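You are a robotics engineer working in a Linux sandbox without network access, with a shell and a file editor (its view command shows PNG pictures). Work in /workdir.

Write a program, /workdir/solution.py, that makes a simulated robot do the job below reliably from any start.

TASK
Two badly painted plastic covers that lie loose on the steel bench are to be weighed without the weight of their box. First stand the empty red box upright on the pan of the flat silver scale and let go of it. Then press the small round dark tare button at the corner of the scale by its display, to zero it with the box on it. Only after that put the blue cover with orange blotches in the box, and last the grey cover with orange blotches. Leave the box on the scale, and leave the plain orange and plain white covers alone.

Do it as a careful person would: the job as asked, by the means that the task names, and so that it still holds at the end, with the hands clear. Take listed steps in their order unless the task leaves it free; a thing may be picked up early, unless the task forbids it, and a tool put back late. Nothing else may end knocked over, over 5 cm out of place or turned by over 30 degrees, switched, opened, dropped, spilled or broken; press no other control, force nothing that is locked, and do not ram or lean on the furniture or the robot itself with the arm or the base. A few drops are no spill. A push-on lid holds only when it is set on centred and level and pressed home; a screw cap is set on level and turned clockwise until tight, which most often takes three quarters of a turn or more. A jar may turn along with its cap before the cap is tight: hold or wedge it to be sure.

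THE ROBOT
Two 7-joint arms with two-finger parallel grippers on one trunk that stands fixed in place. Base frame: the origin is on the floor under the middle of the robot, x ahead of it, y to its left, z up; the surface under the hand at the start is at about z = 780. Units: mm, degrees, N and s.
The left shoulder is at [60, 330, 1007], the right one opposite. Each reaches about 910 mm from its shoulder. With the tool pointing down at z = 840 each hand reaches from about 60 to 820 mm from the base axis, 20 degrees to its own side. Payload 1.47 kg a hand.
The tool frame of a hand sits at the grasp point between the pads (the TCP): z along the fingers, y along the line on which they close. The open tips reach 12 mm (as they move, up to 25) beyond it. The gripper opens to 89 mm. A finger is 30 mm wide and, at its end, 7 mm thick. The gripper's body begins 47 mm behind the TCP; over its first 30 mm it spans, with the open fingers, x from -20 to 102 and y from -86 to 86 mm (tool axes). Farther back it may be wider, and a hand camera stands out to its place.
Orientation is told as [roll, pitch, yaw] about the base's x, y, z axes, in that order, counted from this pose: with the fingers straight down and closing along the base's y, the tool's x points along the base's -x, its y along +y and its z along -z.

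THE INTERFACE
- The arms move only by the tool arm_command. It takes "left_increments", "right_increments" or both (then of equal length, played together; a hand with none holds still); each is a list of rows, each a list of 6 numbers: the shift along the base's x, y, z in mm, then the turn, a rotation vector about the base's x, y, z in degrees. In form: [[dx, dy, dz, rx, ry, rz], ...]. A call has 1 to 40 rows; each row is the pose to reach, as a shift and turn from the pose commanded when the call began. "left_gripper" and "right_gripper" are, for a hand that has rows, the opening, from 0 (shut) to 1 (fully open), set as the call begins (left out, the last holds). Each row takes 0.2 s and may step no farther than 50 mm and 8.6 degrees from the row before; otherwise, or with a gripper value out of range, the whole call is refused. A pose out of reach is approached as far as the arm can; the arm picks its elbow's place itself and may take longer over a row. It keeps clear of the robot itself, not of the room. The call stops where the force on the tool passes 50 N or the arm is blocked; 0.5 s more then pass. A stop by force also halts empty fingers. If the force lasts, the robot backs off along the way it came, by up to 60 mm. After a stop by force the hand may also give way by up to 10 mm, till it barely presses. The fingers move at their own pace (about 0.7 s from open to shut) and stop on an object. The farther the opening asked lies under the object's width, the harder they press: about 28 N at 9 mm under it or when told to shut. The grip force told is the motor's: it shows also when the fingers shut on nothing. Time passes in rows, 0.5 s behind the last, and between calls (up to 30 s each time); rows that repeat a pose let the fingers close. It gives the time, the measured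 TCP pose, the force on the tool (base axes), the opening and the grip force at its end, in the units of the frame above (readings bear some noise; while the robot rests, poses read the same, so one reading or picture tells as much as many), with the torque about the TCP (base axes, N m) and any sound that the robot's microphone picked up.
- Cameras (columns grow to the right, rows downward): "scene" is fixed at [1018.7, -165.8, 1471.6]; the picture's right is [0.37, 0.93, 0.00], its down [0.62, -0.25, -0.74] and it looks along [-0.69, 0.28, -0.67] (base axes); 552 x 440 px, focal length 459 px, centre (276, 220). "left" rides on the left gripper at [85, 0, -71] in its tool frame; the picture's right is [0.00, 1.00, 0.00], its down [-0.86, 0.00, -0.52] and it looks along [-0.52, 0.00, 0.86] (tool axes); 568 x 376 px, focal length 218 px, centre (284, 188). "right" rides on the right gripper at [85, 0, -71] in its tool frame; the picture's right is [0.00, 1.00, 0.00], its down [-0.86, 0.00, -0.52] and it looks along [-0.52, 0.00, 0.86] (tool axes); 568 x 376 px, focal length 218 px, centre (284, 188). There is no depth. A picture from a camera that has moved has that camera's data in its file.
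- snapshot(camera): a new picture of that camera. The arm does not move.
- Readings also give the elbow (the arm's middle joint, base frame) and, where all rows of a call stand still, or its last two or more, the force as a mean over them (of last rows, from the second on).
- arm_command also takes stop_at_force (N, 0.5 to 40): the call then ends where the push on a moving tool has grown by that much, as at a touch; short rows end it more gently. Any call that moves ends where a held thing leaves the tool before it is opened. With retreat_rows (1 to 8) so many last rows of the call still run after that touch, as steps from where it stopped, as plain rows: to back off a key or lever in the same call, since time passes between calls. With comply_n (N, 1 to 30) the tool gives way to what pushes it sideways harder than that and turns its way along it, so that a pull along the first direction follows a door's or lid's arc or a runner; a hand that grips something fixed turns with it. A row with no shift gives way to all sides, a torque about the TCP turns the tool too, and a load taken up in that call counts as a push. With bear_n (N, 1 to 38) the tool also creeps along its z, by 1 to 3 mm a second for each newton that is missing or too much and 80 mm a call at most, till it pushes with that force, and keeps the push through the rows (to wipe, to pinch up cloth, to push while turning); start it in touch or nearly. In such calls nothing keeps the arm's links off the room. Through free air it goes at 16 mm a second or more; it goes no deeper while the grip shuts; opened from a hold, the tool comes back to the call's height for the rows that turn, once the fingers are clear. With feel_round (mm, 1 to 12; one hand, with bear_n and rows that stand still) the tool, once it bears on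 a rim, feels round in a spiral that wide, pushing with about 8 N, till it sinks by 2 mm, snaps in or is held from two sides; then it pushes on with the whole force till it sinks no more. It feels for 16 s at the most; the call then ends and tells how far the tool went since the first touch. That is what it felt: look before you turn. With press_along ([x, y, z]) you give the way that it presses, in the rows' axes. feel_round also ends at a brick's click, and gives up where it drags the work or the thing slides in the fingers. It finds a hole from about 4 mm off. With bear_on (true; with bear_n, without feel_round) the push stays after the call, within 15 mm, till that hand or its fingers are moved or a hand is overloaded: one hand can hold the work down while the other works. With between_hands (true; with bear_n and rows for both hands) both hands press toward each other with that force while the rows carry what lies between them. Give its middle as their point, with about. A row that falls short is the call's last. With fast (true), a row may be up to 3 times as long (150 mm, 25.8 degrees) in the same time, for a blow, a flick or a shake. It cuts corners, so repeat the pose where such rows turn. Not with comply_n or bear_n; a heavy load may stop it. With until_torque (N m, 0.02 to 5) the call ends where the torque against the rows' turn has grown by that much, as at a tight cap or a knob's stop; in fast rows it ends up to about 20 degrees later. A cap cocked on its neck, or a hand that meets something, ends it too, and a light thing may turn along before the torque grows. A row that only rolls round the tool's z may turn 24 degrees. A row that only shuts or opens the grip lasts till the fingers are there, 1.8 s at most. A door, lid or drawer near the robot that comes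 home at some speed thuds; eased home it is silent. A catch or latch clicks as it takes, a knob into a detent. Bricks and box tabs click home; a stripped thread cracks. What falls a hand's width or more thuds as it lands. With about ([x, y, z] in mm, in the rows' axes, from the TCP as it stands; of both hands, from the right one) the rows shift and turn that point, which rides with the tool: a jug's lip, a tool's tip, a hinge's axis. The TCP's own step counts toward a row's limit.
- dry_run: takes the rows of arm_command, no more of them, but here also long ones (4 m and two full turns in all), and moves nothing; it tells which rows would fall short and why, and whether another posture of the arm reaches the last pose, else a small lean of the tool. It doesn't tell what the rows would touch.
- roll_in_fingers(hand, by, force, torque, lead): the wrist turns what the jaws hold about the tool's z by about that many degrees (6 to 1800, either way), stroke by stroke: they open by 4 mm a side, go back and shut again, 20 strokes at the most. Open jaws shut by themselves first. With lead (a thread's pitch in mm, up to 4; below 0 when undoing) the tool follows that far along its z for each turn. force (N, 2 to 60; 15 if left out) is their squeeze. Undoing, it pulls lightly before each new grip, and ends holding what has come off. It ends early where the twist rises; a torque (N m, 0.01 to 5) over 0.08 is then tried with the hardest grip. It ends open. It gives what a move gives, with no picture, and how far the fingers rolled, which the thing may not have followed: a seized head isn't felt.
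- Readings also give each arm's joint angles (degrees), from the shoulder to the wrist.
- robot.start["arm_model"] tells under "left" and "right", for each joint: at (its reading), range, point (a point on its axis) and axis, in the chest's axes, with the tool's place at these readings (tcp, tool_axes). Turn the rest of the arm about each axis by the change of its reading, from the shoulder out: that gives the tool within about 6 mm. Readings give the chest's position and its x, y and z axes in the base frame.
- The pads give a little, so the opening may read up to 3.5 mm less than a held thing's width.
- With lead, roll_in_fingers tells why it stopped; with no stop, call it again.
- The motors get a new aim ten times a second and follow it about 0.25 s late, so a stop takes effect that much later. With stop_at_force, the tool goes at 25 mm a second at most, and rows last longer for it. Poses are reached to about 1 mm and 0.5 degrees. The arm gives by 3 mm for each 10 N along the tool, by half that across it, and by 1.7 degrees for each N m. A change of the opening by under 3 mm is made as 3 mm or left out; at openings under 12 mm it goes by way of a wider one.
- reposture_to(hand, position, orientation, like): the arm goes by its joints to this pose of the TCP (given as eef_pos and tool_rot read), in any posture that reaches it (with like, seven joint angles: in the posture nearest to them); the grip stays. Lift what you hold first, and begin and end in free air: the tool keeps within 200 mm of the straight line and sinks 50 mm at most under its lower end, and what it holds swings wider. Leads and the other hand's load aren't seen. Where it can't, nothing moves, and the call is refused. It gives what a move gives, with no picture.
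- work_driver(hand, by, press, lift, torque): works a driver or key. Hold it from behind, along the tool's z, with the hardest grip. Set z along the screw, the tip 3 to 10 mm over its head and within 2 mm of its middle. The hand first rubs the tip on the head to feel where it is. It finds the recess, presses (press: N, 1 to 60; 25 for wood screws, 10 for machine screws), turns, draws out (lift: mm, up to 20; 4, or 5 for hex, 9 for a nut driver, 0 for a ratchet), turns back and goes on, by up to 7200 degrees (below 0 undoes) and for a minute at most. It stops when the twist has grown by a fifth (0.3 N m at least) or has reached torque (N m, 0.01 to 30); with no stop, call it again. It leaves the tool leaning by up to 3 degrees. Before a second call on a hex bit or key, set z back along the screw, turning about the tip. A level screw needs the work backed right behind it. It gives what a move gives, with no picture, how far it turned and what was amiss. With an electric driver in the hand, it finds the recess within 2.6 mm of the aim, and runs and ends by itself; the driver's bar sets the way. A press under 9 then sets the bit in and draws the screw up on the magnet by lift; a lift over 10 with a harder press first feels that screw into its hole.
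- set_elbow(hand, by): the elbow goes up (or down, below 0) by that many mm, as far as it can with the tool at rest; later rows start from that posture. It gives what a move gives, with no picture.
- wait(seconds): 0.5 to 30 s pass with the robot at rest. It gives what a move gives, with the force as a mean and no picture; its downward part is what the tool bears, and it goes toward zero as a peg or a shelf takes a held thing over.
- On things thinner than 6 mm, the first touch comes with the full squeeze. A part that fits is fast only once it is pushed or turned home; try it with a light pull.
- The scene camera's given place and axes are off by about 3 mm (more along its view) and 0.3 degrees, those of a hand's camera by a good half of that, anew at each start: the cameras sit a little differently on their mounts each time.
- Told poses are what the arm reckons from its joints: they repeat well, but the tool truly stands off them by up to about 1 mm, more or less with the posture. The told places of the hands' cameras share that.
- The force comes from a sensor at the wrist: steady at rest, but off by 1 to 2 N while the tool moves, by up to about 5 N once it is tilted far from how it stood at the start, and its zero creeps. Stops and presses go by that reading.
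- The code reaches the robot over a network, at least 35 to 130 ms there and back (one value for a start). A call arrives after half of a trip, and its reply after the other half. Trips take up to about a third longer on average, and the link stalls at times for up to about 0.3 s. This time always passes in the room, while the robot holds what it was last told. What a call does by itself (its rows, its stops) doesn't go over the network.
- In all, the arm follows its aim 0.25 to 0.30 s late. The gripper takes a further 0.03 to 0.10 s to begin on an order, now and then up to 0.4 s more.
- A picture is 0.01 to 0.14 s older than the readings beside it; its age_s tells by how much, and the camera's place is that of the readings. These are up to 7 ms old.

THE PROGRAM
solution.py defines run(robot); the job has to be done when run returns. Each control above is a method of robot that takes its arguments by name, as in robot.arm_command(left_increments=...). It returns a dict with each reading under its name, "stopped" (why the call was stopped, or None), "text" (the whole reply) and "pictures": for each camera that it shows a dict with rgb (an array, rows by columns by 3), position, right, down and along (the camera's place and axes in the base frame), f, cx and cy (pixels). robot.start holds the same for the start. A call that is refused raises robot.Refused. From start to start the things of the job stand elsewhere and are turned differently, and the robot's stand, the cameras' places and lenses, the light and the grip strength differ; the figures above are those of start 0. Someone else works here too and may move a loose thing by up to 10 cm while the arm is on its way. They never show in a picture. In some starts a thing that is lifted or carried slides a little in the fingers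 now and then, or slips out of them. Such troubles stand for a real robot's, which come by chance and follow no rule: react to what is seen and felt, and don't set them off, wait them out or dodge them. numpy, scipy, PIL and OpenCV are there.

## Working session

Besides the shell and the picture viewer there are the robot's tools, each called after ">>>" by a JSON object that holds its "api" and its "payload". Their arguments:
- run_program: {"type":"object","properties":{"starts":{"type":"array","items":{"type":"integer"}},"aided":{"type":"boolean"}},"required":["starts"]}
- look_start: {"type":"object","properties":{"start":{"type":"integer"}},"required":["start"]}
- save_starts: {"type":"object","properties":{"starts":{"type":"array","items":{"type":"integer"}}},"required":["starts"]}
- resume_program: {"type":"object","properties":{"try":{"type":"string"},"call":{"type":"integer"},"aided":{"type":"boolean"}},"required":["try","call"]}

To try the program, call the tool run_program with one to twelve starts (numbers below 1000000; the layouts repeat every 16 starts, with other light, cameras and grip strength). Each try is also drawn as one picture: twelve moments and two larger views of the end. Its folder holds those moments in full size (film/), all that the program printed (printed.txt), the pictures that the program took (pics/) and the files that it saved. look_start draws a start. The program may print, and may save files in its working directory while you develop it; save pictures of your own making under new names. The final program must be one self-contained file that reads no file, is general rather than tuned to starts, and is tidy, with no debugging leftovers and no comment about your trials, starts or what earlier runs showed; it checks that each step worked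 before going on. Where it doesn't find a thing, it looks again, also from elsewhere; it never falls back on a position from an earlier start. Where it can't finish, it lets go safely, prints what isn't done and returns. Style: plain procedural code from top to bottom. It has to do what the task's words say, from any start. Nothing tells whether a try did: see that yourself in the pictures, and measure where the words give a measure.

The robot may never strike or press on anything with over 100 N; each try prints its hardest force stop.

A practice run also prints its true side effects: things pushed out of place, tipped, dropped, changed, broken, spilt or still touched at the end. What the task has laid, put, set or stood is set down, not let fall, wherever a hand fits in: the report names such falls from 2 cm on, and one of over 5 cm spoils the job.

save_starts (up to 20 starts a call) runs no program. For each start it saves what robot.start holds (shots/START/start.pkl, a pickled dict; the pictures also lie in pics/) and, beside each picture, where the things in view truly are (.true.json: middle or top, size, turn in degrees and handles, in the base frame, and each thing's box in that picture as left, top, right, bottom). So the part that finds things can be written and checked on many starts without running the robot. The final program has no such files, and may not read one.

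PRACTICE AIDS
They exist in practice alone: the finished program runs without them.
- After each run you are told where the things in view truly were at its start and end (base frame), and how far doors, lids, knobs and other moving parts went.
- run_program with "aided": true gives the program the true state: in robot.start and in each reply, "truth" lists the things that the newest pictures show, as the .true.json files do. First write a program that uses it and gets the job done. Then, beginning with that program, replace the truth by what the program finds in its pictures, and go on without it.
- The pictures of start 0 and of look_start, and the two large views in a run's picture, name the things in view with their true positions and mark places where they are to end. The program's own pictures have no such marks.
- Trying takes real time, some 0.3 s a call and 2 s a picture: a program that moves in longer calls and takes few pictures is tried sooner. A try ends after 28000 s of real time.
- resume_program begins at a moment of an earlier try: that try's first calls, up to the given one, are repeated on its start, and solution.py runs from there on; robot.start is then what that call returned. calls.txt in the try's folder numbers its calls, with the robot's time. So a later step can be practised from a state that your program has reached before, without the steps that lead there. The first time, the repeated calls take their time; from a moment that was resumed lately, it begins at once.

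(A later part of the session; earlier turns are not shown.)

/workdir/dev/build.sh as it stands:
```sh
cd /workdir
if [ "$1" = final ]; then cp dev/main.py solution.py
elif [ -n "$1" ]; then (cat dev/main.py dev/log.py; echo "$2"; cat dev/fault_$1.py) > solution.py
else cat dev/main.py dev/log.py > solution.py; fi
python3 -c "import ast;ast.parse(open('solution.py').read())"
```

```bash
cd /workdir && awk 'length>120' dev/main.py; wc -l dev/main.py; sh dev/build.sh final; cmp dev/main.py solution.py && echo same; python3 -c "import ast;ast.parse(open('solution.py').read())"; sed -n 1,330p solution.py
```

```text
956 dev/main.py
same
"""Weigh two badly painted covers in the red box: box on the scale, tare, blue cover, grey cover.

Units are mm and degrees. A pose is the array [x, y, z, yaw]. That of the box or a cover is the
middle of its foot and the heading of its long side; that of the scale is the middle of its pan,
heading away from the display; that of a tool is its TCP, with the fingers straight down.
The right hand does the job. The left one only brings it what lies beyond its reach.
"""
import cv2
import numpy as np
from scipy import ndimage
from scipy.spatial.transform import Rotation

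BENCH_Z = 780.0
PAN_Z = BENCH_Z + 18.0
BOX_HALF, BOX_HEIGHT, BOX_WALL, BOX_FLOOR = np.array([85.0, 62.5]), 55.0, 3.5, 4.0
COVER_HALF, COVER_HEIGHT = np.array([36.0, 12.5]), 31.0

# Places on the scale, from the middle of its pan.
SCALE_MIDDLE, SCALE_HALF = np.array([-18.0, 0.0]), np.array([110.0, 85.0])
BUTTON = np.array([-104.0, -55.0, 3.0])
DISPLAY, DISPLAY_HALF = np.array([-104.0, 0.0, 0.5]), np.array([12.0, 30.0])
ZERO = np.array([-101.5, 8.5, 0.5])     # where a single digit stands on the display

# A shape is a list of convex parts, each given by its corners. A cover is an arch with open ends.
BOX_SHAPE = np.array([[[sx * (BOX_HALF[0] - a - inset), sy * (BOX_HALF[1] - b - inset), z]
                       for sx in (-1, 1) for sy in (-1, 1) for a, b in ((0, 5), (5, 0))
                       for z, inset in ((0, 2), (BOX_HEIGHT, 0))]])
ARCH = [(-12.5, 1), (-12.5, 23), (-7, COVER_HEIGHT), (7, COVER_HEIGHT), (12.5, 23), (12.5, 1)]
COVER_SHAPE = np.array([[[sx * COVER_HALF[0], y, z] for sx in (-1, 1) for y, z in strip]
                        for strip in zip(ARCH, ARCH[1:])])
UPTURNED_COVER_SHAPE = COVER_SHAPE * [1, 1, -1] + [0, 0, COVER_HEIGHT + 1]
LYING_COVER_SHAPE = np.array([[[sx * COVER_HALF[0], sy * y, z] for sx in (-1, 1) for sy in (-1, 1)
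                               for y, z in ((12, 1), (15, 12), (11, 25))]])

FULL_OPENING = 89.0
SQUEEZE = 4.5           # how far under a thing's width the fingers are sent
TIP = 25.0              # how far the nearly shut fingertips reach beyond the TCP
CAMERA = (-85.0, 0.0)   # where a hand's camera stands out from the tool
REACH = 697.0           # from the shoulder's axis, with the tool straight down
WRIST_RANGE = 155.0     # usable turn of the last joint, to either side
HOVER = 115.0           # the TCP's height over a thing's foot, to look at it
CLEARANCE = 30.0        # under a carried thing, enough also if it slides down in the fingers
SAFE_Z = BENCH_Z + HOVER
TRIES = 6               # at picking a thing up
ROUNDS = 20             # steps in all, with those done over again
PARK = {"left": (260.0, 520.0, 1100.0), "right": (320.0, -400.0, 1060.0)}
LOOKOUTS = [("right", (400, -20, 1060, -15)), ("right", (520, 20, 1000, -70)), ("left", (370, 230, 1060, 20)),
            ("left", (540, 250, 1010, 60)), ("right", (290, -60, 1040, -60)), ("right", (480, -280, 1040, -30))]
NAMES = {"scale": "scale", "box": "red box", "blue": "blue cover", "grey": "grey cover"}
COVERS = ["blue", "grey"]
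STEPS = ["stand the red box on the scale", "tare the scale", "put the blue cover in the box",
         "put the grey cover in the box"]

now = {}          # the newest readings
known = {}        # "scale", "box", "blue", "grey" -> the pose at which it was last seen
fallen = set()    # the things that have slipped out of the fingers, and may lie any way up
bench_grey = {}   # camera -> the colour of the bare bench in its pictures


# ---------------------------------------------------------------- geometry

def wrap(angle, period=360.0):
    return (angle + period / 2) % period - period / 2


def apart(a, b):
    return np.linalg.norm(np.subtract(a[:2], b[:2]))


def at_height(pose, z):
    return np.array([pose[0], pose[1], z, pose[3]])


def turned(points, angle):
    """Points turned about z."""
    points = np.array(points, float)
    c, s = np.cos(np.radians(angle)), np.sin(np.radians(angle))
    points[..., :2] = points[..., :2] @ np.array([[c, s], [-s, c]])
    return points


def to_base(frame, local):
    """Points (2 or 3 numbers each) or a pose, given in the frame of a pose, in the base frame."""
    local = turned(local, frame[3])
    return local + frame[:local.shape[-1]]


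def to_local(frame, points):
    points = np.asarray(points, float)
    return turned(points - frame[:points.shape[-1]], -frame[3])


def grid(xs, ys, z=0.0):
    x, y = np.meshgrid(xs, ys, indexing="ij")
    return np.stack([x, y, np.full(x.shape, z)], axis=-1)


def ring(radius):
    angles = np.linspace(0, 2 * np.pi, 16, endpoint=False)
    return radius * np.stack([np.cos(angles), np.sin(angles), 0 * angles], axis=-1)


def border(half, z=0.0):
    """Points along the sides of a rectangle about the origin, at a height."""
    square = grid(np.linspace(-1, 1, 25), np.linspace(-1, 1, 25), 1.0)
    return square[np.abs(square[..., :2]).max(axis=-1) == 1] * [*half, z]


def outside_by(points, half):
    """How far points lie outside a rectangle about the origin; negative inside."""
    excess = np.abs(np.asarray(points)[..., :2]) - half
    return np.linalg.norm(np.maximum(excess, 0), axis=-1) + np.minimum(excess.max(axis=-1), 0)


def climb(score, pose, step):
    """The pose nearby with the best score, and that score: a pattern search in x, y and yaw."""
    moves = np.array([[1, 0, 0, 0], [0, 1, 0, 0], [0.7, 0.7, 0, 0], [0.7, -0.7, 0, 0], [0, 0, 0, 1]])
    best = score(pose)
    while step > 0.3:
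        improved = False
        for shift in step * np.vstack([moves, -moves]):
            value = score(pose + shift)
            if value > best:
                pose, best, improved = pose + shift, value, True
        if not improved:
            step /= 2
    return pose, best


def in_box(place):
    return "box" in known and outside_by(to_local(known["box"], place[:2]), BOX_HALF) < -11


def box_rim():
    return to_base(known["box"], border(BOX_HALF - BOX_WALL / 2, BOX_HEIGHT))


def covers_in_box():
    return [colour for colour in COVERS if colour in known and in_box(known[colour])]


def level_under(kind, place):
    """The height of what a thing rests on at that place."""
    if kind != "box" and in_box(place):
        return known["box"][2] + BOX_FLOOR
    if "scale" in known and outside_by(to_local(known["scale"], place[:2]) - SCALE_MIDDLE, SCALE_HALF) < 0:
        return PAN_Z
    return BENCH_Z


# ---------------------------------------------------------------- seeing

def project(view, points):
    """The array indices (column, row) at which points of the base frame show."""
    offset = np.asarray(points, float) - view["position"]
    zoom = view["f"] / np.maximum(offset @ view["along"], 1.0)
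    return np.stack([view["cx"] - 0.5 + zoom * (offset @ view["right"]),
                     view["cy"] - 0.5 + zoom * (offset @ view["down"])], axis=-1)


def back_project(view, mask, z):
    """Where the rays through a mask's pixels meet the level z."""
    rays = (view["along"] + np.outer((columns + 0.5 - view["cx"]) / view["f"], view["right"])
            + np.outer((rows + 0.5 - view["cy"]) / view["f"], view["down"]))
    return (view["position"] + rays * ((z - view["position"][2]) / np.minimum(rays[:, 2:], -1e-3)))[:, :2]


def sample(view, name, points):
    """One of a view's maps at points of the base frame; 0 beyond the picture."""
    pixels = project(view, points)
    return ndimage.map_coordinates(view[name], [pixels[..., 1], pixels[..., 0]], np.float32, order=1)


def grow(mask, pixels):
    return cv2.dilate(mask.astype(np.uint8), np.ones((2 * pixels + 1,) * 2, np.uint8)) > 0


def without_specks(mask):
    return cv2.morphologyEx(mask.astype(np.uint8), cv2.MORPH_OPEN, np.ones((3, 3), np.uint8)) > 0


def commonest_grey(picture, rgb):
    """The colour of the bare bench: the commonest pale tint among the pixels that show the work area."""
    high, low = rgb.max(axis=2), rgb.min(axis=2)
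    pale = (low > 60) & (high < 250) & (high < 1.9 * low)
    on_bench = outside_by(back_project(picture, pale, BENCH_Z) - [480, 0], np.array([220, 600])) < 0
    colours = rgb[pale][on_bench] if on_bench.sum() > 2000 else rgb[pale]
    tints = np.log(colours[:, [0, 2]] / colours[:, [1]])
    tint = np.median(tints, axis=0)
    for width in (0.1, 0.06, 0.04):
        near = np.linalg.norm(tints - tint, axis=1) < width
        tint = np.median(tints[near], axis=0)
    return np.median(colours[near, 1]) * np.exp([tint[0], 0, tint[1]])


def make_view(camera, picture):
    """A picture with its colour maps, all taken against the grey of the bench."""
    rgb = cv2.GaussianBlur(picture["rgb"].astype(np.float32), (0, 0), 0.6) + 4
    if camera not in bench_grey:
        bench_grey[camera] = commonest_grey(picture, rgb)
    r, light, b = np.moveaxis(np.log(rgb / bench_grey[camera]), 2, 0)
    redness, blueness = r - light, b - light
    magenta = redness + blueness
    red = (redness > 0.5) & (redness + 2 * blueness > 0.5) & (r > -1.3)
    lit = red | (np.maximum(r, np.maximum(light, b)) > -0.8)
    shaded = ~(red | (light > -0.55)) & (light > -1.5)
    if camera != "scene":                       # the gripper's body and its black fingers hide a part
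        lit[int(0.9 * len(lit)):] = False
        parts = cv2.connectedComponents(without_specks(~lit).astype(np.uint8))[1]
        shaded &= parts != parts[-1, 0]
    orange = lit & ~red & (redness > 0.36) & (blueness < -0.15) & (magenta > 0.1)
    yellow = lit & ~red & ~orange & (blueness < -0.4)
    pale = lit & ~grow(red | orange | yellow, 1)
    pink = pale & (magenta > 0.07) & (redness > 0.07)
    return dict(
        picture, light=light, lit=lit, red=red & lit, orange=orange, yellow=yellow, pink=pink,
        blue=pale & (blueness > 0.09) & (blueness < 0.6),
        blotch=pink & (redness - blueness > 0.2) & (blueness < -0.035) & (light > -0.7),
        dim=shaded & ~(orange | yellow) & (blueness < 0.6),
        green=(magenta < -0.07) & (redness < 0.04) & (blueness < -0.03) & (blueness > -0.3) & (light > -0.5),
        bare=lit & (np.abs(redness) < 0.12) & (np.abs(blueness) < 0.09) & (np.abs(light) < 0.45))


def look(robot, camera):
    return make_view(camera, robot.snapshot(camera=camera)["pictures"][camera])


def silhouette(view, shape, pose):
    """The window of the picture round a shape at a pose, its mask there, and about its whole area."""
    parts = project(view, to_base(pose, shape)).astype(np.float32)
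    hull = cv2.convexHull(parts.reshape(-1, 2))[:, 0]
    size = np.array(view["lit"].shape[::-1])
    low = np.clip(hull.min(axis=0) - 8, 0, size - 1).astype(int)
    high = np.clip(hull.max(axis=0) + 9, low + 1, size).astype(int)
    mask = np.zeros((high - low)[::-1], np.uint8)
    for corners in np.round(np.clip(parts - low, -4000, 4000) * 16).astype(np.int32):
        cv2.fillConvexPoly(mask, cv2.convexHull(corners), 1, shift=4)
    return np.s_[low[1]:high[1], low[0]:high[0]], mask > 0, max(cv2.contourArea(hull), 1.0)


def support(view, shape, evidence):
    """The function that tells how much evidence a shape's outline holds at a pose."""
    def score(pose):
        window, mask, _ = silhouette(view, shape, pose)
        return evidence[window][mask].sum()
    return score


def fit_pose(kind, score, middle, z, guess):
    """A thing's pose near a place with the best score; in doubt, that near the guess.

    Its foot is at z, or with z None on whatever lies under it."""
    foot = level_under(kind, middle) if z is None else z
    starts = sorted((np.array([*middle, foot, yaw]) for yaw in range(0, 180, 15)), key=score)
    pose, best = max((climb(score, start, 8.0) for start in starts[-3:]), key=lambda fit: fit[1])
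    if z is None and level_under(kind, pose) != foot:
        pose, best = climb(score, at_height(pose, level_under(kind, pose)), 4.0)
    if guess is not None and apart(guess, middle) < (100 if kind == "box" else 30):
        near, value = climb(score, at_height(guess, level_under(kind, guess) if z is None else z), 4.0)
        if value > 0.98 * best and (z is not None or near[2] == level_under(kind, near)):
            return near
    return pose


def blobs(view, mask, z, least, most):
    """The mask's connected parts over the bench that are of a fitting size on the level z, with their middles."""
    count, labels, stats, _ = cv2.connectedComponentsWithStats(mask.astype(np.uint8))
    for label in range(1, count):
        if stats[label, cv2.CC_STAT_AREA] >= 25:
            middle, size, _ = cv2.minAreaRect(back_project(view, labels == label, z).astype(np.float32))
            if least < max(size) < most and 100 < middle[0] < 900 and abs(middle[1]) < 750:
                yield labels == label, np.array(middle)


def spot_box(view, z, guess):
    """Yield (pose, merit) for what looks like the red box."""
    for blob, middle in blobs(view, grow(view["red"], 2), (z or BENCH_Z) + BOX_HEIGHT / 2, 90, 420):
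        filled = np.zeros(blob.shape, np.uint8)
        cv2.fillConvexPoly(filled, cv2.convexHull(cv2.findNonZero((blob & view["red"]).astype(np.uint8))), 1)
        evidence = np.where(filled, 1.0, -1.0 * view["lit"])
        pose = fit_pose("box", support(view, BOX_SHAPE, evidence), middle, z, guess)
        window, mask, area = silhouette(view, BOX_SHAPE, pose)
        inside = np.count_nonzero(filled[window][mask])
        overlap = inside / (np.count_nonzero(filled) + np.count_nonzero(evidence[window][mask] < 0))
        expected = guess is not None and apart(guess, pose) < 20 and abs(wrap(guess[3] - pose[3], 180)) < 15
        if overlap > 0.75 and inside > (0.25 if expected else 0.7) * area:
            yield pose, overlap * min(1.0, inside / area)


def spot_cover(view, colour, upturned):
    """Yield (pose, merit) for what looks like the blue or the grey cover with orange blotches.

    An upturned one shows its dim inside between two painted edges."""
    paint = view["blue" if colour == "blue" else "blotch"]
    other = (view["red"] | view["orange"] | view["yellow"] | view["blue"] | view["blotch"]) & ~paint
    dim = view["dim"] & upturned
    evidence = np.select([paint, other, dim, view["pink"], view["lit"]], [1.0, -1.0, 0.6, 0.3, -0.4])
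    seeds = paint & grow(without_specks(dim), 4) if upturned else without_specks(paint)
    for _, middle in blobs(view, grow(seeds, 3), BENCH_Z + COVER_HEIGHT / 2, 20, 170):
        if upturned and apart(known[colour], middle) > 250:
            continue
        shape = UPTURNED_COVER_SHAPE if upturned else COVER_SHAPE
        pose = fit_pose(colour, support(view, shape, evidence), middle, None, known.get(colour))
        on_its_side, value = climb(support(view, LYING_COVER_SHAPE, evidence), pose, 4.0)
        if value > 1.05 * support(view, shape, evidence)(pose):
            pose, shape = on_its_side, LYING_COVER_SHAPE
        window, mask, area = silhouette(view, shape, pose)
        inner, around = mask & (view["lit"] | dim)[window], grow(mask, 6) & ~grow(mask, 2)
        if np.count_nonzero(inner) < 0.55 * area:
            continue
        painted, pink, orange, hollow, fill = (
            pixels[window][inner].mean() for pixels in (paint, view["pink"], view["orange"], dim, evidence > 0))
        coloured = paint | view["pink"] | view["orange"] | view["yellow"]
        spill = (coloured | ~view["lit"] & upturned)[window][around].mean()
        if not in_box(pose):
            spill += 0.7 * view["red"][window][around].mean()       # the label on the box's wall looks pink
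            spill += 0.2 * (level_under(colour, pose) == PAN_Z)     # and so does its mirror image in the scale
        plausible = hollow > 0.3 and painted > 0.03 if upturned else min(painted, pink) > 0.15
        if plausible and fill - spill > 0.45 and orange < 0.12:
            yield pose, (fill - spill) * min(1.0, np.count_nonzero(inner) / area)


def scale_marks(view, pose):
    """How much darker than their surroundings the button is at this pose, and how much greener the display."""
    disc = sample(view, "light", to_base(pose, BUTTON + np.vstack([ring(6.0), ring(8.0)])))
    around = sample(view, "light", to_base(pose, BUTTON + np.vstack([ring(11.5), ring(14.0)])))
    patch = grid(np.linspace(-17, 17, 18), np.linspace(-35, 35, 36))
    within = outside_by(patch, DISPLAY_HALF) < 0
    green = sample(view, "green", to_base(pose, DISPLAY + patch))
```

```bash
cd /workdir; sed -n 330,956p solution.py | head -c 29000
```

```text
    green = sample(view, "green", to_base(pose, DISPLAY + patch))
    return around.mean() - around.std() / 2 - disc.mean(), green[within].mean() - green[~within].mean()


def spot_scale(view):
    """Yield (pose, merit) for what looks like the scale: a dark round button beside a green display."""
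    def scale_at(display):
        return to_base(display, [-DISPLAY[0], -DISPLAY[1], 0, 0])

    def score(display):
        dark, green = scale_marks(view, scale_at(display))
        return min(dark, 1.2) + 2 * green

    for _, middle in blobs(view, grow(view["green"], 1), PAN_Z, 40, 90):
        start = max((np.array([*middle, PAN_Z, yaw]) for yaw in range(-180, 180, 6)), key=score)
        pose = scale_at(climb(score, start, 4.0)[0])
        dark, green = scale_marks(view, pose)
        if dark > 0.18 and green > 0.45:
            yield pose, green


def spot(view, kind):
    """All sightings of a thing at rest, as (pose, merit)."""
    if kind == "scale":
        return list(spot_scale(view))
    if kind == "box":
        return list(spot_box(view, None, known.get(kind)))
    return [*spot_cover(view, kind, False), *(spot_cover(view, kind, True) if kind in fallen else [])]


def see(views, kind):
    """Note where the views show a thing at rest. False if they don't.

    A sighting counts for more if it is good, from close by, and near where the thing was."""
    hits = [(merit - np.linalg.norm(view["position"] - pose[:3]) / 4000
             - min(apart(pose, known.get(kind, pose)), 90) / 600, pose)
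            for view in views for pose, merit in spot(view, kind)]
    if hits:
        known[kind] = max(hits, key=lambda hit: hit[0])[1]
    return bool(hits)


def reads_zero(view):
    """Whether the display shows zero: a ring, hollow in its middle, with no other sign before it."""
    def light_at(points):
        return sample(view, "light", to_base(known["scale"], ZERO + points))

    oval = ring(1.0) * [6.8, 4.0, 0]
    shift = min(grid(np.arange(-2, 2.1, 0.5), np.arange(-2, 2.1, 0.5)).reshape(-1, 3),
                key=lambda shift: light_at(oval + shift).mean())
    before = light_at(grid(np.arange(-5, 5.1), np.arange(8.5, 18)) + shift)
    stroke = light_at(oval + shift)
    contrast = light_at(oval * [1, 2.1, 1] + shift)[[3, 4, 5, 11, 12, 13]].mean() - stroke.mean()
    hollow = light_at(shift[None])[0] - stroke[[4, 12]].mean()
    unevenness = np.median(before) - before.min()
    return (contrast > 0.1 and hollow > 0.15 * contrast
            and unevenness < 0.5 * contrast and stroke.std() < 0.45 * contrast)


def clutter(view, kind):
    """Points on top of the other things round this one."""
    def tops(places, z):
        return np.column_stack([places, np.full(len(places), z)])

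    others = np.ones(view["lit"].shape, bool)
    window, mask, _ = silhouette(view, BOX_SHAPE if kind == "box" else COVER_SHAPE, known[kind])
    others[window] = ~grow(mask, 5)
    foot = known[kind][2]
    covers = others & without_specks(view["orange"] | view["blue"] | view["blotch"])
    bins = others & without_specks(view["yellow"])
    points = [tops(back_project(view, covers, foot + 20)[::5], foot + COVER_HEIGHT),
              tops(back_project(view, bins, BENCH_Z + 40)[::5], BENCH_Z + BOX_HEIGHT)]
    if kind != "box":
        points.append(box_rim())
        if foot < PAN_Z:
            points.append(to_base(known["scale"], border(SCALE_HALF) + [*SCALE_MIDDLE, 0]))
    return np.vstack(points)


# ---------------------------------------------------------------- moving

def tool_pose(hand):
    return np.array([*now[hand + "_eef_pos"], now[hand + "_tool_rot"][2]])


def shoulder(hand):
    return np.add(now["arm_model"][hand]["point"][0], now["chest position"])[:2]


def bearing(hand, place):
    """The direction from a hand's shoulder to a place."""
    x, y = place[:2] - shoulder(hand)
    return np.degrees(np.arctan2(y, x))


def wrist(hand, pose):
    """About how far the last joint stands from the middle of its range at a tool pose."""
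    return wrap(pose[3] - bearing(hand, pose) - 180)


def wrist_now(hand):
    joint = now[hand + "_joint angles"][6] * (1 if hand == "left" else -1)
    return joint + wrap(wrist(hand, tool_pose(hand)) - joint)


def turn_to(hand, goal):
    """The turn that leads to a tool pose without passing the last joint's stop."""
    return bearing(hand, goal) - bearing(hand, tool_pose(hand)) + wrist(hand, goal) - wrist_now(hand)


def in_reach(hand, pose, margin=0.0):
    """Whether a hand gets to a tool pose, with its camera clear of the arms' bases."""
    return (apart(pose, shoulder(hand)) < REACH - margin and abs(wrist(hand, pose)) < WRIST_RANGE
            and all(apart(to_base(pose, CAMERA), shoulder(side)) > 150 for side in PARK))


def command(robot, hand, rows, opening=None, **options):
    """Send rows to one hand. Returns why the call was stopped, or None."""
    if opening is not None:
        options[hand + "_gripper"] = opening / FULL_OPENING
    now.update(robot.arm_command(**{hand + "_increments": np.asarray(rows, float).tolist()}, **options))
    return now["stopped"]


def set_fingers(robot, hand, opening):
    command(robot, hand, np.zeros((4, 6)), opening)


def move(robot, hand, goal, step=30.0, opening=None, force=None):
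    """Move in a straight line, step mm a row on average; with force, only until a touch. True if it got there."""
    options = {} if force is None else {"stop_at_force": force}
    while True:
        start, attitude = tool_pose(hand), np.array(now[hand + "_tool_rot"])
        change = np.array([*(goal[:3] - start[:3]), turn_to(hand, goal)])
        count = int(max(np.linalg.norm(change[:3]) / step, np.linalg.norm([*attitude[:2], change[3]]) / 5.5)) + 1
        shares = np.linspace(0, 1, min(count, 30) + 1)[1:]
        if force is None:
            shares = shares ** 2 * (3 - 2 * shares)
        poses = start + np.outer(shares * len(shares) / count, change)
        attitudes = np.column_stack([np.outer(1 - shares, attitude[:2]), poses[:, 3]])
        turns = (Rotation.from_euler("xyz", attitudes, degrees=True)
                 * Rotation.from_euler("xyz", attitude, degrees=True).inv())
        stopped = command(robot, hand, np.hstack([poses[:, :3] - start[:3], turns.as_rotvec(degrees=True)]),
                          opening, **options)
        error = tool_pose(hand) - poses[-1]
        if stopped or np.linalg.norm(error[:3]) > 6 or abs(wrap(error[3])) > 4:
            return False
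        if count <= 30:
            return True


def rise(robot, hand, z=SAFE_Z):
    if tool_pose(hand)[2] < z - 3:
        move(robot, hand, at_height(tool_pose(hand), z), step=20)


def park(robot, hand):
    place = np.array(PARK[hand])
    if apart(tool_pose(hand), place) > 20:
        rise(robot, hand)
        move(robot, hand, np.array([*place, bearing(hand, place) + 180 + np.clip(wrist_now(hand), -140, 140)]))


def travel(robot, hand, goal, opening=None):
    """Take an empty hand to a pose, above all that is on the bench and with the other hand out of the way."""
    park(robot, "left" if hand == "right" else "right")
    rise(robot, hand)
    if move(robot, hand, goal, opening=opening) or move(robot, hand, goal):
        return True
    rise(robot, hand, SAFE_Z + 100)
    try:
        now.update(robot.reposture_to(hand=hand, position=[*goal[:2].tolist(), max(goal[2], SAFE_Z + 70)],
                                      orientation=[0.0, 0.0, float(wrap(goal[3]))]))
    except robot.Refused:
        return False
    return move(robot, hand, goal)


def lookout_over(hand, place, z, turn):
    """A tool pose a little short of a place, within the hand's reach, turned that much from the arm's direction."""
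    heading, distance = bearing(hand, place), min(apart(place, shoulder(hand)) - 20, REACH - 50)
    return np.array([*(shoulder(hand) + turned([distance, 0], heading)), z, heading + turn])


def find(robot, kind, hand="right"):
    """Note where a thing is: look from here, then from above its last place, then from all over the bench."""
    rise(robot, hand)
    if see([look(robot, hand), look(robot, "scene")], kind):
        return
    lookouts = list(LOOKOUTS)
    if kind in known:
        distances = {side: apart(known[kind], shoulder(side)) for side in PARK}
        side = "right" if distances["right"] < max(REACH - 30, distances["left"]) else "left"
        lookouts[:0] = [(side, lookout_over(side, known[kind], SAFE_Z + 80, turn)) for turn in (-45, -150)]
    for side, pose in lookouts:
        travel(robot, side, np.array(pose, float), FULL_OPENING)
        if see([look(robot, side), look(robot, "scene")], kind):
            return
    raise RuntimeError(f"the {NAMES[kind]} is nowhere to be seen")


# ---------------------------------------------------------------- picking up and setting down

def finger_room(tool, opening, obstacles):
    """The gap between the fingers at a tool pose and points on top of things. The fingers thicken upward."""
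    points = to_local(tool, obstacles)
    spread = opening / 2 + 11 + 0.6 * np.maximum(points[:, 2], 0)
    return outside_by(points, np.column_stack([np.full(len(points), 15.0), spread])).min(initial=99.0)


def grips(kind):
    """The ways to hold a thing: the tool's pose in its frame, the opening to come with, and a penalty.

    The box is held by a wall. A cover is held by its sides, or by its ends, which are flat any way up."""
    if kind == "box":
        x, y = BOX_HALF - BOX_WALL / 2
        walls = [(0, y, 0, 0), (0, -y, 0, 0), (x, 0, 90, 6), (-x, 0, 90, 6)]
        return [(np.array([a, b, BOX_HEIGHT - 7, yaw + flip]), opening, penalty + (40 - opening) / 6)
                for a, b, yaw, penalty in walls for flip in (0, 180) for opening in (40, 26)]
    by_sides = [(np.array([along, 0, TIP + 5, flip]), opening, abs(along) / 6 + (54 - opening) / 6)
                for along in (0, 8, -8, 16, -16) for flip in (0, 180) for opening in (54, 46, 38)]
    by_ends = [(np.array([0, across, TIP - 1, flip]), FULL_OPENING, abs(across) / 3 + (-3 if kind in fallen else 5))
               for across in (0, 6, -6) for flip in (90, -90)]
    return by_sides + by_ends


def box_on_pan(grip):
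    """The box's pose on the pan, lying across the scale and turned so that this grip is best placed."""
    poses = [to_base(known["scale"], [0, 0, 0, yaw]) for yaw in (90, -90)]
    return min(poses, key=lambda pose: to_local(known["scale"], to_base(pose, grip))[0]
               + 200 * (not in_reach("right", to_base(pose, grip))))


def choose_grip(hand, kind, obstacles, failed):
    """The best grip in reach as (grip, opening), or None. failed lists tool poses that did not work."""
    choices = []
    for grip, opening, penalty in grips(kind):
        tool = to_base(known[kind], grip)
        if not in_reach(hand, tool) or kind in covers_in_box() and finger_room(tool, opening, box_rim()) < 0:
            continue
        penalty += abs(turn_to(hand, tool)) / 120 + max(0.0, abs(wrist(hand, tool)) - 125) / 5
        penalty += sum(max(0.0, 5 - apart(tool, bad) / 5) for bad in failed if abs(wrap(tool[3] - bad[3])) < 20)
        if kind == "box" and hand == "right":
            end = to_base(box_on_pan(grip), grip)
            penalty += abs(turn_to(hand, end) - turn_to(hand, tool)) / 40 + 20 * (not in_reach(hand, end))
            penalty += abs(wrist(hand, end) - 70) / 100
        choices.append((min(finger_room(tool, opening, obstacles), 8.0) - penalty, grip, opening))
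    return max(choices, key=lambda choice: choice[0])[1:] if choices else None


def hand_for(kind):
    """The right hand if it reaches the thing, else the left."""
    for hand in ("right", "left"):
        if any(in_reach(hand, to_base(known[kind], grip), 4) for grip, _, penalty in grips(kind)
               if kind == "box" or penalty <= 0):
            return hand
    raise RuntimeError(f"the {NAMES[kind]} is out of reach")


def holds(robot, hand):
    """Whether the fingers press on something. A grip that has just given way gets time to close again."""
    if now[hand + "_grip_force"] < 10:
        now.update(robot.wait(seconds=1.0))
    return now[hand + "_grip_width"] > 1 and now[hand + "_grip_force"] > 6


def has_moved(robot, hand, kind):
    """Whether a thing no longer lies between the lowered fingers as it was seen from above."""
    expected = known[kind]
    if not see([look(robot, hand)], kind):
        return kind == "box"        # a cover may be too dark to make out under the hand
    along, across, _, turn = to_local(expected, known[kind])
    return abs(along) > (12 if kind == "box" else 20) or abs(across) > 11 or abs(wrap(turn, 180)) > 15


def pick_up(robot, hand, kind, failed):
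    """Close the fingers on a thing, following it if it has moved. Returns the grip and the clutter near, or None."""
    obstacles = np.zeros((0, 3))
    for visit in range(5):
        choice = choose_grip(hand, kind, obstacles, failed)
        if choice is None:
            return None
        grip, opening = choice
        tool, foot = to_base(known[kind], grip), known[kind][2]
        if visit and apart(tool, tool_pose(hand)) < 20 and abs(turn_to(hand, tool)) < 15:
            break
        if visit:
            failed.append(tool_pose(hand))
        if not travel(robot, hand, at_height(tool, foot + HOVER), opening):
            failed.append(tool)
            return None
        view = look(robot, hand)
        if not see([view], kind):
            return None
        obstacles = np.vstack([obstacles, clutter(view, kind)])
    else:
        return None

    move(robot, hand, at_height(tool, foot + HOVER - 12), opening=opening)
    if not move(robot, hand, tool, step=4, force=4) and tool_pose(hand)[2] < tool[2] + 8:
        move(robot, hand, tool_pose(hand) + [0, 0, 3, 0])
    if tool_pose(hand)[2] < tool[2] + 12 and not has_moved(robot, hand, kind):
        width = BOX_WALL if kind == "box" else 2 * COVER_HALF[0 if grip[3] % 180 else 1]
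        set_fingers(robot, hand, max(0.0, width - SQUEEZE))
        if holds(robot, hand) and now[hand + "_grip_width"] < width + 12:
            return np.array([*grip[:2], tool_pose(hand)[2] - foot, grip[3]]), obstacles
        set_fingers(robot, hand, opening)
    failed.append(tool)
    return None


def held_pose(hand, grip):
    """The pose of the thing that a hand holds with this grip."""
    yaw = tool_pose(hand)[3] - grip[3]
    return np.array([*(tool_pose(hand)[:3] - turned(grip[:3], yaw)), yaw])


def carry(robot, hand, grip, poses):
    """Take a held thing through poses. False if it is lost or held up on the way."""
    return all(move(robot, hand, to_base(pose, grip), step=18) and holds(robot, hand) for pose in poses)


def box_grip_as_seen(view, grip):
    """The right hand's grip on the box, corrected by how far the box has slid along the fingers' pads."""
    held = held_pose("right", grip)
    slides = [to_local(held, pose) for pose, _ in spot_box(view, held[2], held)]
    slides = [slide for slide in slides if np.linalg.norm(slide[:2]) < 35 and abs(wrap(slide[3], 180)) < 15]
    if not slides:
        return grip
    along = turned([1.0, 0, 0, 0], grip[3])
    return grip - along * (slides[0] @ along)


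def lower(robot, hand, floor):
    """Lower a held thing until it rests, at the TCP height floor at the latest. False if it slips out."""
    for force in (2.5, 4.0):
        if not holds(robot, hand) or move(robot, hand, at_height(tool_pose(hand), floor), step=2.5, force=force):
            break
    return holds(robot, hand)


def release_opening(hand):
    return np.clip(now[hand + "_grip_width"] + 13, 26, FULL_OPENING)


def let_go(robot, hand):
    set_fingers(robot, hand, release_opening(hand))
    rise(robot, hand, max(SAFE_Z, tool_pose(hand)[2] + 70))


def set_down(robot, hand, floor):
    lower(robot, hand, floor)
    let_go(robot, hand)


def put_down_here(robot, hand, kind):
    """End a carry that failed: set down what the hand may still hold, get clear, and see where the thing is."""
    known[kind] = at_height(tool_pose(hand), BENCH_Z)
    fallen.add(kind)
    if holds(robot, hand):
        set_down(robot, hand, BENCH_Z + TIP)
    rise(robot, hand, SAFE_Z + 70)
    set_fingers(robot, hand, FULL_OPENING)
    find(robot, kind, hand)


def free_place(robot, hand, kind):
    """A bare place on the bench for a thing, well within the reach of both hands."""
    places = grid(np.arange(200, 620, 5.0), np.arange(-300, 300, 5.0), BENCH_Z)
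    bare = np.zeros(places.shape[:2], bool)
    for x, y, yaw in ((400, 60, 20), (330, -20, 5)):
        travel(robot, hand, np.array([x, y, 1060.0, yaw if hand == "left" else -yaw]), FULL_OPENING)
        bare |= sample(look(robot, hand), "bare", places) > 0.5
        bare &= outside_by(to_local(known["scale"], places[..., :2]) - SCALE_MIDDLE, SCALE_HALF) > 0
        room = 5 * ndimage.distance_transform_edt(np.pad(~without_specks(~bare), 1))[1:-1, 1:-1]
        for side in PARK:
            room[np.linalg.norm(places[..., :2] - shoulder(side), axis=-1) > REACH - 110] = 0
        need = np.linalg.norm(BOX_HALF if kind == "box" else COVER_HALF) + 8
        if room.max() > need:
            merit = np.minimum(room, need + 45) - np.linalg.norm(places[..., :2] - known[kind][:2], axis=-1) / 20
            return places[np.unravel_index(np.where(room > need, merit, -99).argmax(), room.shape)]
    raise RuntimeError(f"there is no free place on the bench for the {NAMES[kind]}")


def passes_tall_things(obstacles, start, end, radius):
    """Whether the straight way leads by something that stands higher than a thing is carried over the bench."""
    tall = obstacles[obstacles[:, 2] > PAN_Z + CLEARANCE, :2]
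    return np.linalg.norm(tall[:, None] - np.linspace(start[:2], end[:2], 30), axis=-1).min(initial=999.0) < radius


def set_aside(robot, hand, kind, failed):
    """Try to move a thing to a free place on the bench that both hands reach, and see where it is then."""
    place = free_place(robot, hand, kind)
    picked = pick_up(robot, hand, kind, failed)
    if picked is None:
        return find(robot, kind, hand)
    grip, obstacles = picked
    start = held_pose(hand, grip)
    end = np.array([*place, start[3]])
    twist = wrist_now(hand) + bearing(hand, tool_pose(hand)) - bearing(hand, to_base(end, grip))
    end[3] += np.clip(twist, -140, 140) - twist
    z = PAN_Z + CLEARANCE + BOX_HEIGHT * passes_tall_things(obstacles, start, end, 40)
    if not carry(robot, hand, grip, [at_height(start, z), at_height(end, z), at_height(end, BENCH_Z + CLEARANCE)]):
        return put_down_here(robot, hand, kind)
    set_down(robot, hand, BENCH_Z + grip[2] - 8)
    known[kind] = end
    find(robot, kind, hand)


def take(robot, kind, failed):
    """Get a thing into the right hand; if it lies too far, the left one brings it first. Returns as pick_up."""
    if kind not in known:
        find(robot, kind)
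    for _ in range(TRIES):
        if hand_for(kind) == "left":
            set_aside(robot, "left", kind, failed)
            continue
        picked = pick_up(robot, "right", kind, failed)
        if picked is not None:
            return picked
        find(robot, kind)
    raise RuntimeError(f"the {NAMES[kind]} can't be picked up")


# ---------------------------------------------------------------- the steps of the job

def look_at_scale(robot):
    """Look at the display and the button from close by, and note the scale's pose."""
    for lookout in ([-115, -25, 135, -20], [-104, -40, 110, -90], [-70, 0, 170, -45], [-115, -25, 135, -20]):
        travel(robot, "right", to_base(known["scale"], lookout), FULL_OPENING)
        if see([look(robot, "right")], "scale"):
            return
        find(robot, "scale")
    raise RuntimeError("the scale's button can't be made out")


def check_box(robot):
    """Look into the box from above, note its pose, and return the covers that lie in it."""
    expected = covers_in_box()
    for _ in range(3):
        place = known["box"]
        travel(robot, "right", lookout_over("right", place, PAN_Z + 165, -35), FULL_OPENING)
        view = look(robot, "right")
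        if see([view], "box") and apart(known["box"], place) < 40:
            break
        find(robot, "box")
    else:
        raise RuntimeError("the red box can't be made out")
    see([view], "scale")
    for colour in expected:
        if not see([view], colour):
            find(robot, colour)
    return covers_in_box()


def box_on_pan_within(shift, turn):
    box = to_local(known["scale"], known["box"])
    return bool(np.linalg.norm(box[:2]) < shift and abs(wrap(box[3] - 90, 180)) < turn)


def carry_box_to_pan(robot, grip):
    """Take the held box out to the front, turn it there, bring it over the pan and set it down."""
    scale, start = known["scale"], held_pose("right", grip)
    z = PAN_Z + CLEARANCE + 5
    end = box_on_pan(grip)
    u, v = to_local(scale, start[:2])
    way = [start, end]
    if apart(start, end) > 60 or abs(wrap(end[3] - start[3])) > 25:
        way[1:1] = [np.array([*to_base(scale, [min(u, -90), v]), z, start[3]]),
                    np.array([*to_base(scale, [-90, 0.4 * v]), z, end[3]])]
    if not carry(robot, "right", grip, [at_height(pose, z) for pose in way]):
        return put_down_here(robot, "right", "box")
    view = look(robot, "right")
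    see([view], "scale")
    grip = box_grip_as_seen(view, grip)
    end = box_on_pan(grip)
    if not carry(robot, "right", grip, [at_height(end, z)]):
        return put_down_here(robot, "right", "box")
    set_down(robot, "right", PAN_Z + grip[2] - 8)
    known["box"] = end


def over_button(height, yaw=-25.0):
    """The tool's pose with the shut fingertips that high over the tare button."""
    return to_base(known["scale"], [*BUTTON + [0, 0, TIP + height], yaw])


def tare(robot):
    """Press the tare button with shut fingers, harder each time, until the display shows zero.

    False if the box has moved meanwhile or something is in the fingers' way."""
    for force in (9, 14, 20, 30):
        travel(robot, "right", over_button(70), 0)
        view = look(robot, "right")
        if not (see([view], "box") and box_on_pan_within(15, 12)):
            return False
        if not see([view], "scale"):
            look_at_scale(robot)
        if not (travel(robot, "right", over_button(70), 0) and move(robot, "right", over_button(8), step=4, force=4)):
            return False
        move(robot, "right", over_button(-6), step=1, force=4)
        command(robot, "right", np.zeros((5, 6)), bear_n=force)
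        move(robot, "right", at_height(tool_pose("right"), over_button(70)[2]))
        for yaw in (-25, -90, -55):
            now.update(robot.wait(seconds=2.0))
            move(robot, "right", over_button(70, yaw))
            view = look(robot, "right")
            if see([view], "scale") and reads_zero(view):
                return True
    raise RuntimeError("the scale doesn't show zero")


def place_in_box(colour, grip, opening, blocked):
    """The pose in the box that leaves the held cover and the opening fingers room, away from blocked poses.

    Room to the walls counts most. The first cover keeps off the middle, to leave room for the second."""
    box, rim = known["box"], box_rim()
    others = [to_base(known[other], border(COVER_HALF + 2, COVER_HEIGHT))
              for other in covers_in_box() if other != colour]

    def room(pose, obstacles):
        return min(finger_room(to_base(pose, grip), opening, obstacles),
                   outside_by(to_local(pose, obstacles), COVER_HALF + [5, 0]).min())

    def merit(pose):
        tool = to_base(pose, grip)
        if not in_reach("right", tool) or abs(wrap(tool[3] + 80)) > 90:     # keep the camera off the control panel
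            return -np.inf
        walls = room(pose, rim)
        inward = room(pose, others[0]) if others else outside_by(to_local(pose, box[:2]), COVER_HALF) / 4
        return (min(walls, inward + 3, 15) + min(walls - 3, 0) - abs(wrap(tool[3] + 30)) / 60
                - sum(max(0.0, 5 - apart(pose, bad) / 5) for bad in blocked))

    places = to_base(box, grid(np.arange(-48, 49, 6), np.arange(-36, 37, 6), BOX_FLOOR).reshape(-1, 3))
    starts = sorted((np.array([*place, yaw - grip[3]]) for place in places for yaw in range(-170, 11, 10)), key=merit)
    pose, best = max((climb(merit, start, 3.0) for start in starts[-5:]), key=lambda fit: fit[1])
    return pose if best > -np.inf else None


def carry_cover_to_box(robot, colour, grip, obstacles):
    """Take the held cover low over the bench to the box, lift it over the rim and set it down on the floor inside.

    False if it doesn't get there in the fingers."""
    opening, blocked = release_opening("right"), []
    start, end = held_pose("right", grip), place_in_box(colour, grip, opening, blocked)
    over = known["box"][2] + BOX_HEIGHT + CLEARANCE
    if end is None:
        return False
    line = np.linspace(start[:2], end[:2], 60)
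    front = line[np.argmax(outside_by(to_local(known["box"], line), BOX_HALF) < 75)]
    way = [at_height(start, over), at_height(end, over)]
    if apart(front, start) > 30 and not passes_tall_things(obstacles, start, front, 55):
        beside = np.array([*front, PAN_Z + CLEARANCE, end[3]])
        way[:1] = [at_height(start, beside[2]), beside, at_height(beside, over)]
    while len(blocked) < 4 and carry(robot, "right", grip, way):
        view = look(robot, "right")
        for kind in ["box"] + [other for other in covers_in_box() if other != colour]:
            see([view], kind)
        end = place_in_box(colour, grip, opening, blocked)
        if end is None:
            return False
        way = [at_height(end, over)]
        if not (carry(robot, "right", grip, way) and lower(robot, "right", end[2] + grip[2] - 8)):
            return False
        if held_pose("right", grip)[2] < end[2] + 18:
            let_go(robot, "right")
            known[colour] = end
            return True
        blocked.append(end)
    return False


def put_cover_in_box(robot, colour, failed):
    """One try at it. A cover that slips out and falls into the box is taken up again and set down."""
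    picked = take(robot, colour, failed)
    for _ in range(3):
        if picked is None or carry_cover_to_box(robot, colour, *picked):
            return
        put_down_here(robot, "right", colour)
        picked = pick_up(robot, "right", colour, failed) if in_box(known[colour]) else None
    if picked is not None:
        put_down_here(robot, "right", colour)


def weigh(robot, done):
    """Check the box before each step and do the first step that is still open. done counts the finished ones."""
    failed, tared = [], False
    for _ in range(ROUNDS):
        inside = check_box(robot) if apart(known["box"], known["scale"]) < 110 else []
        standing = box_on_pan_within(45, 35) if tared else box_on_pan_within(12, 10)
        tared = tared and standing
        in_order = tared and inside == COVERS[:len(inside)]
        done[:] = STEPS[:standing + tared + in_order * len(inside)]
        if inside and not in_order:
            set_aside(robot, "right", inside[-1], failed)
        elif not standing:
            carry_box_to_pan(robot, take(robot, "box", failed)[0])
        elif not tared:
            tared = tare(robot)
        elif inside != COVERS:
            put_cover_in_box(robot, COVERS[len(inside)], failed)
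        else:
            return
    raise RuntimeError("the steps keep failing")


def run(robot):
    for store in (now, known, fallen, bench_grey):
        store.clear()
    now.update(robot.start)
    done = []
    try:
        views = [make_view(camera, picture) for camera, picture in robot.start["pictures"].items()]
        for kind in NAMES:
            see(views, kind)
        for kind in ("scale", "box"):
            if kind not in known:
                find(robot, kind)
        look_at_scale(robot)
        weigh(robot, done)
        print("Done: the box stands on the tared scale with both covers in it.")
    except (RuntimeError, robot.Refused) as trouble:
        print(f"Stopped: {trouble}. Not done: {'; '.join(STEPS[len(done):])}.")
    for hand in PARK:
        if holds(robot, hand):
            set_down(robot, hand, BENCH_Z + TIP)
        park(robot, hand)
```

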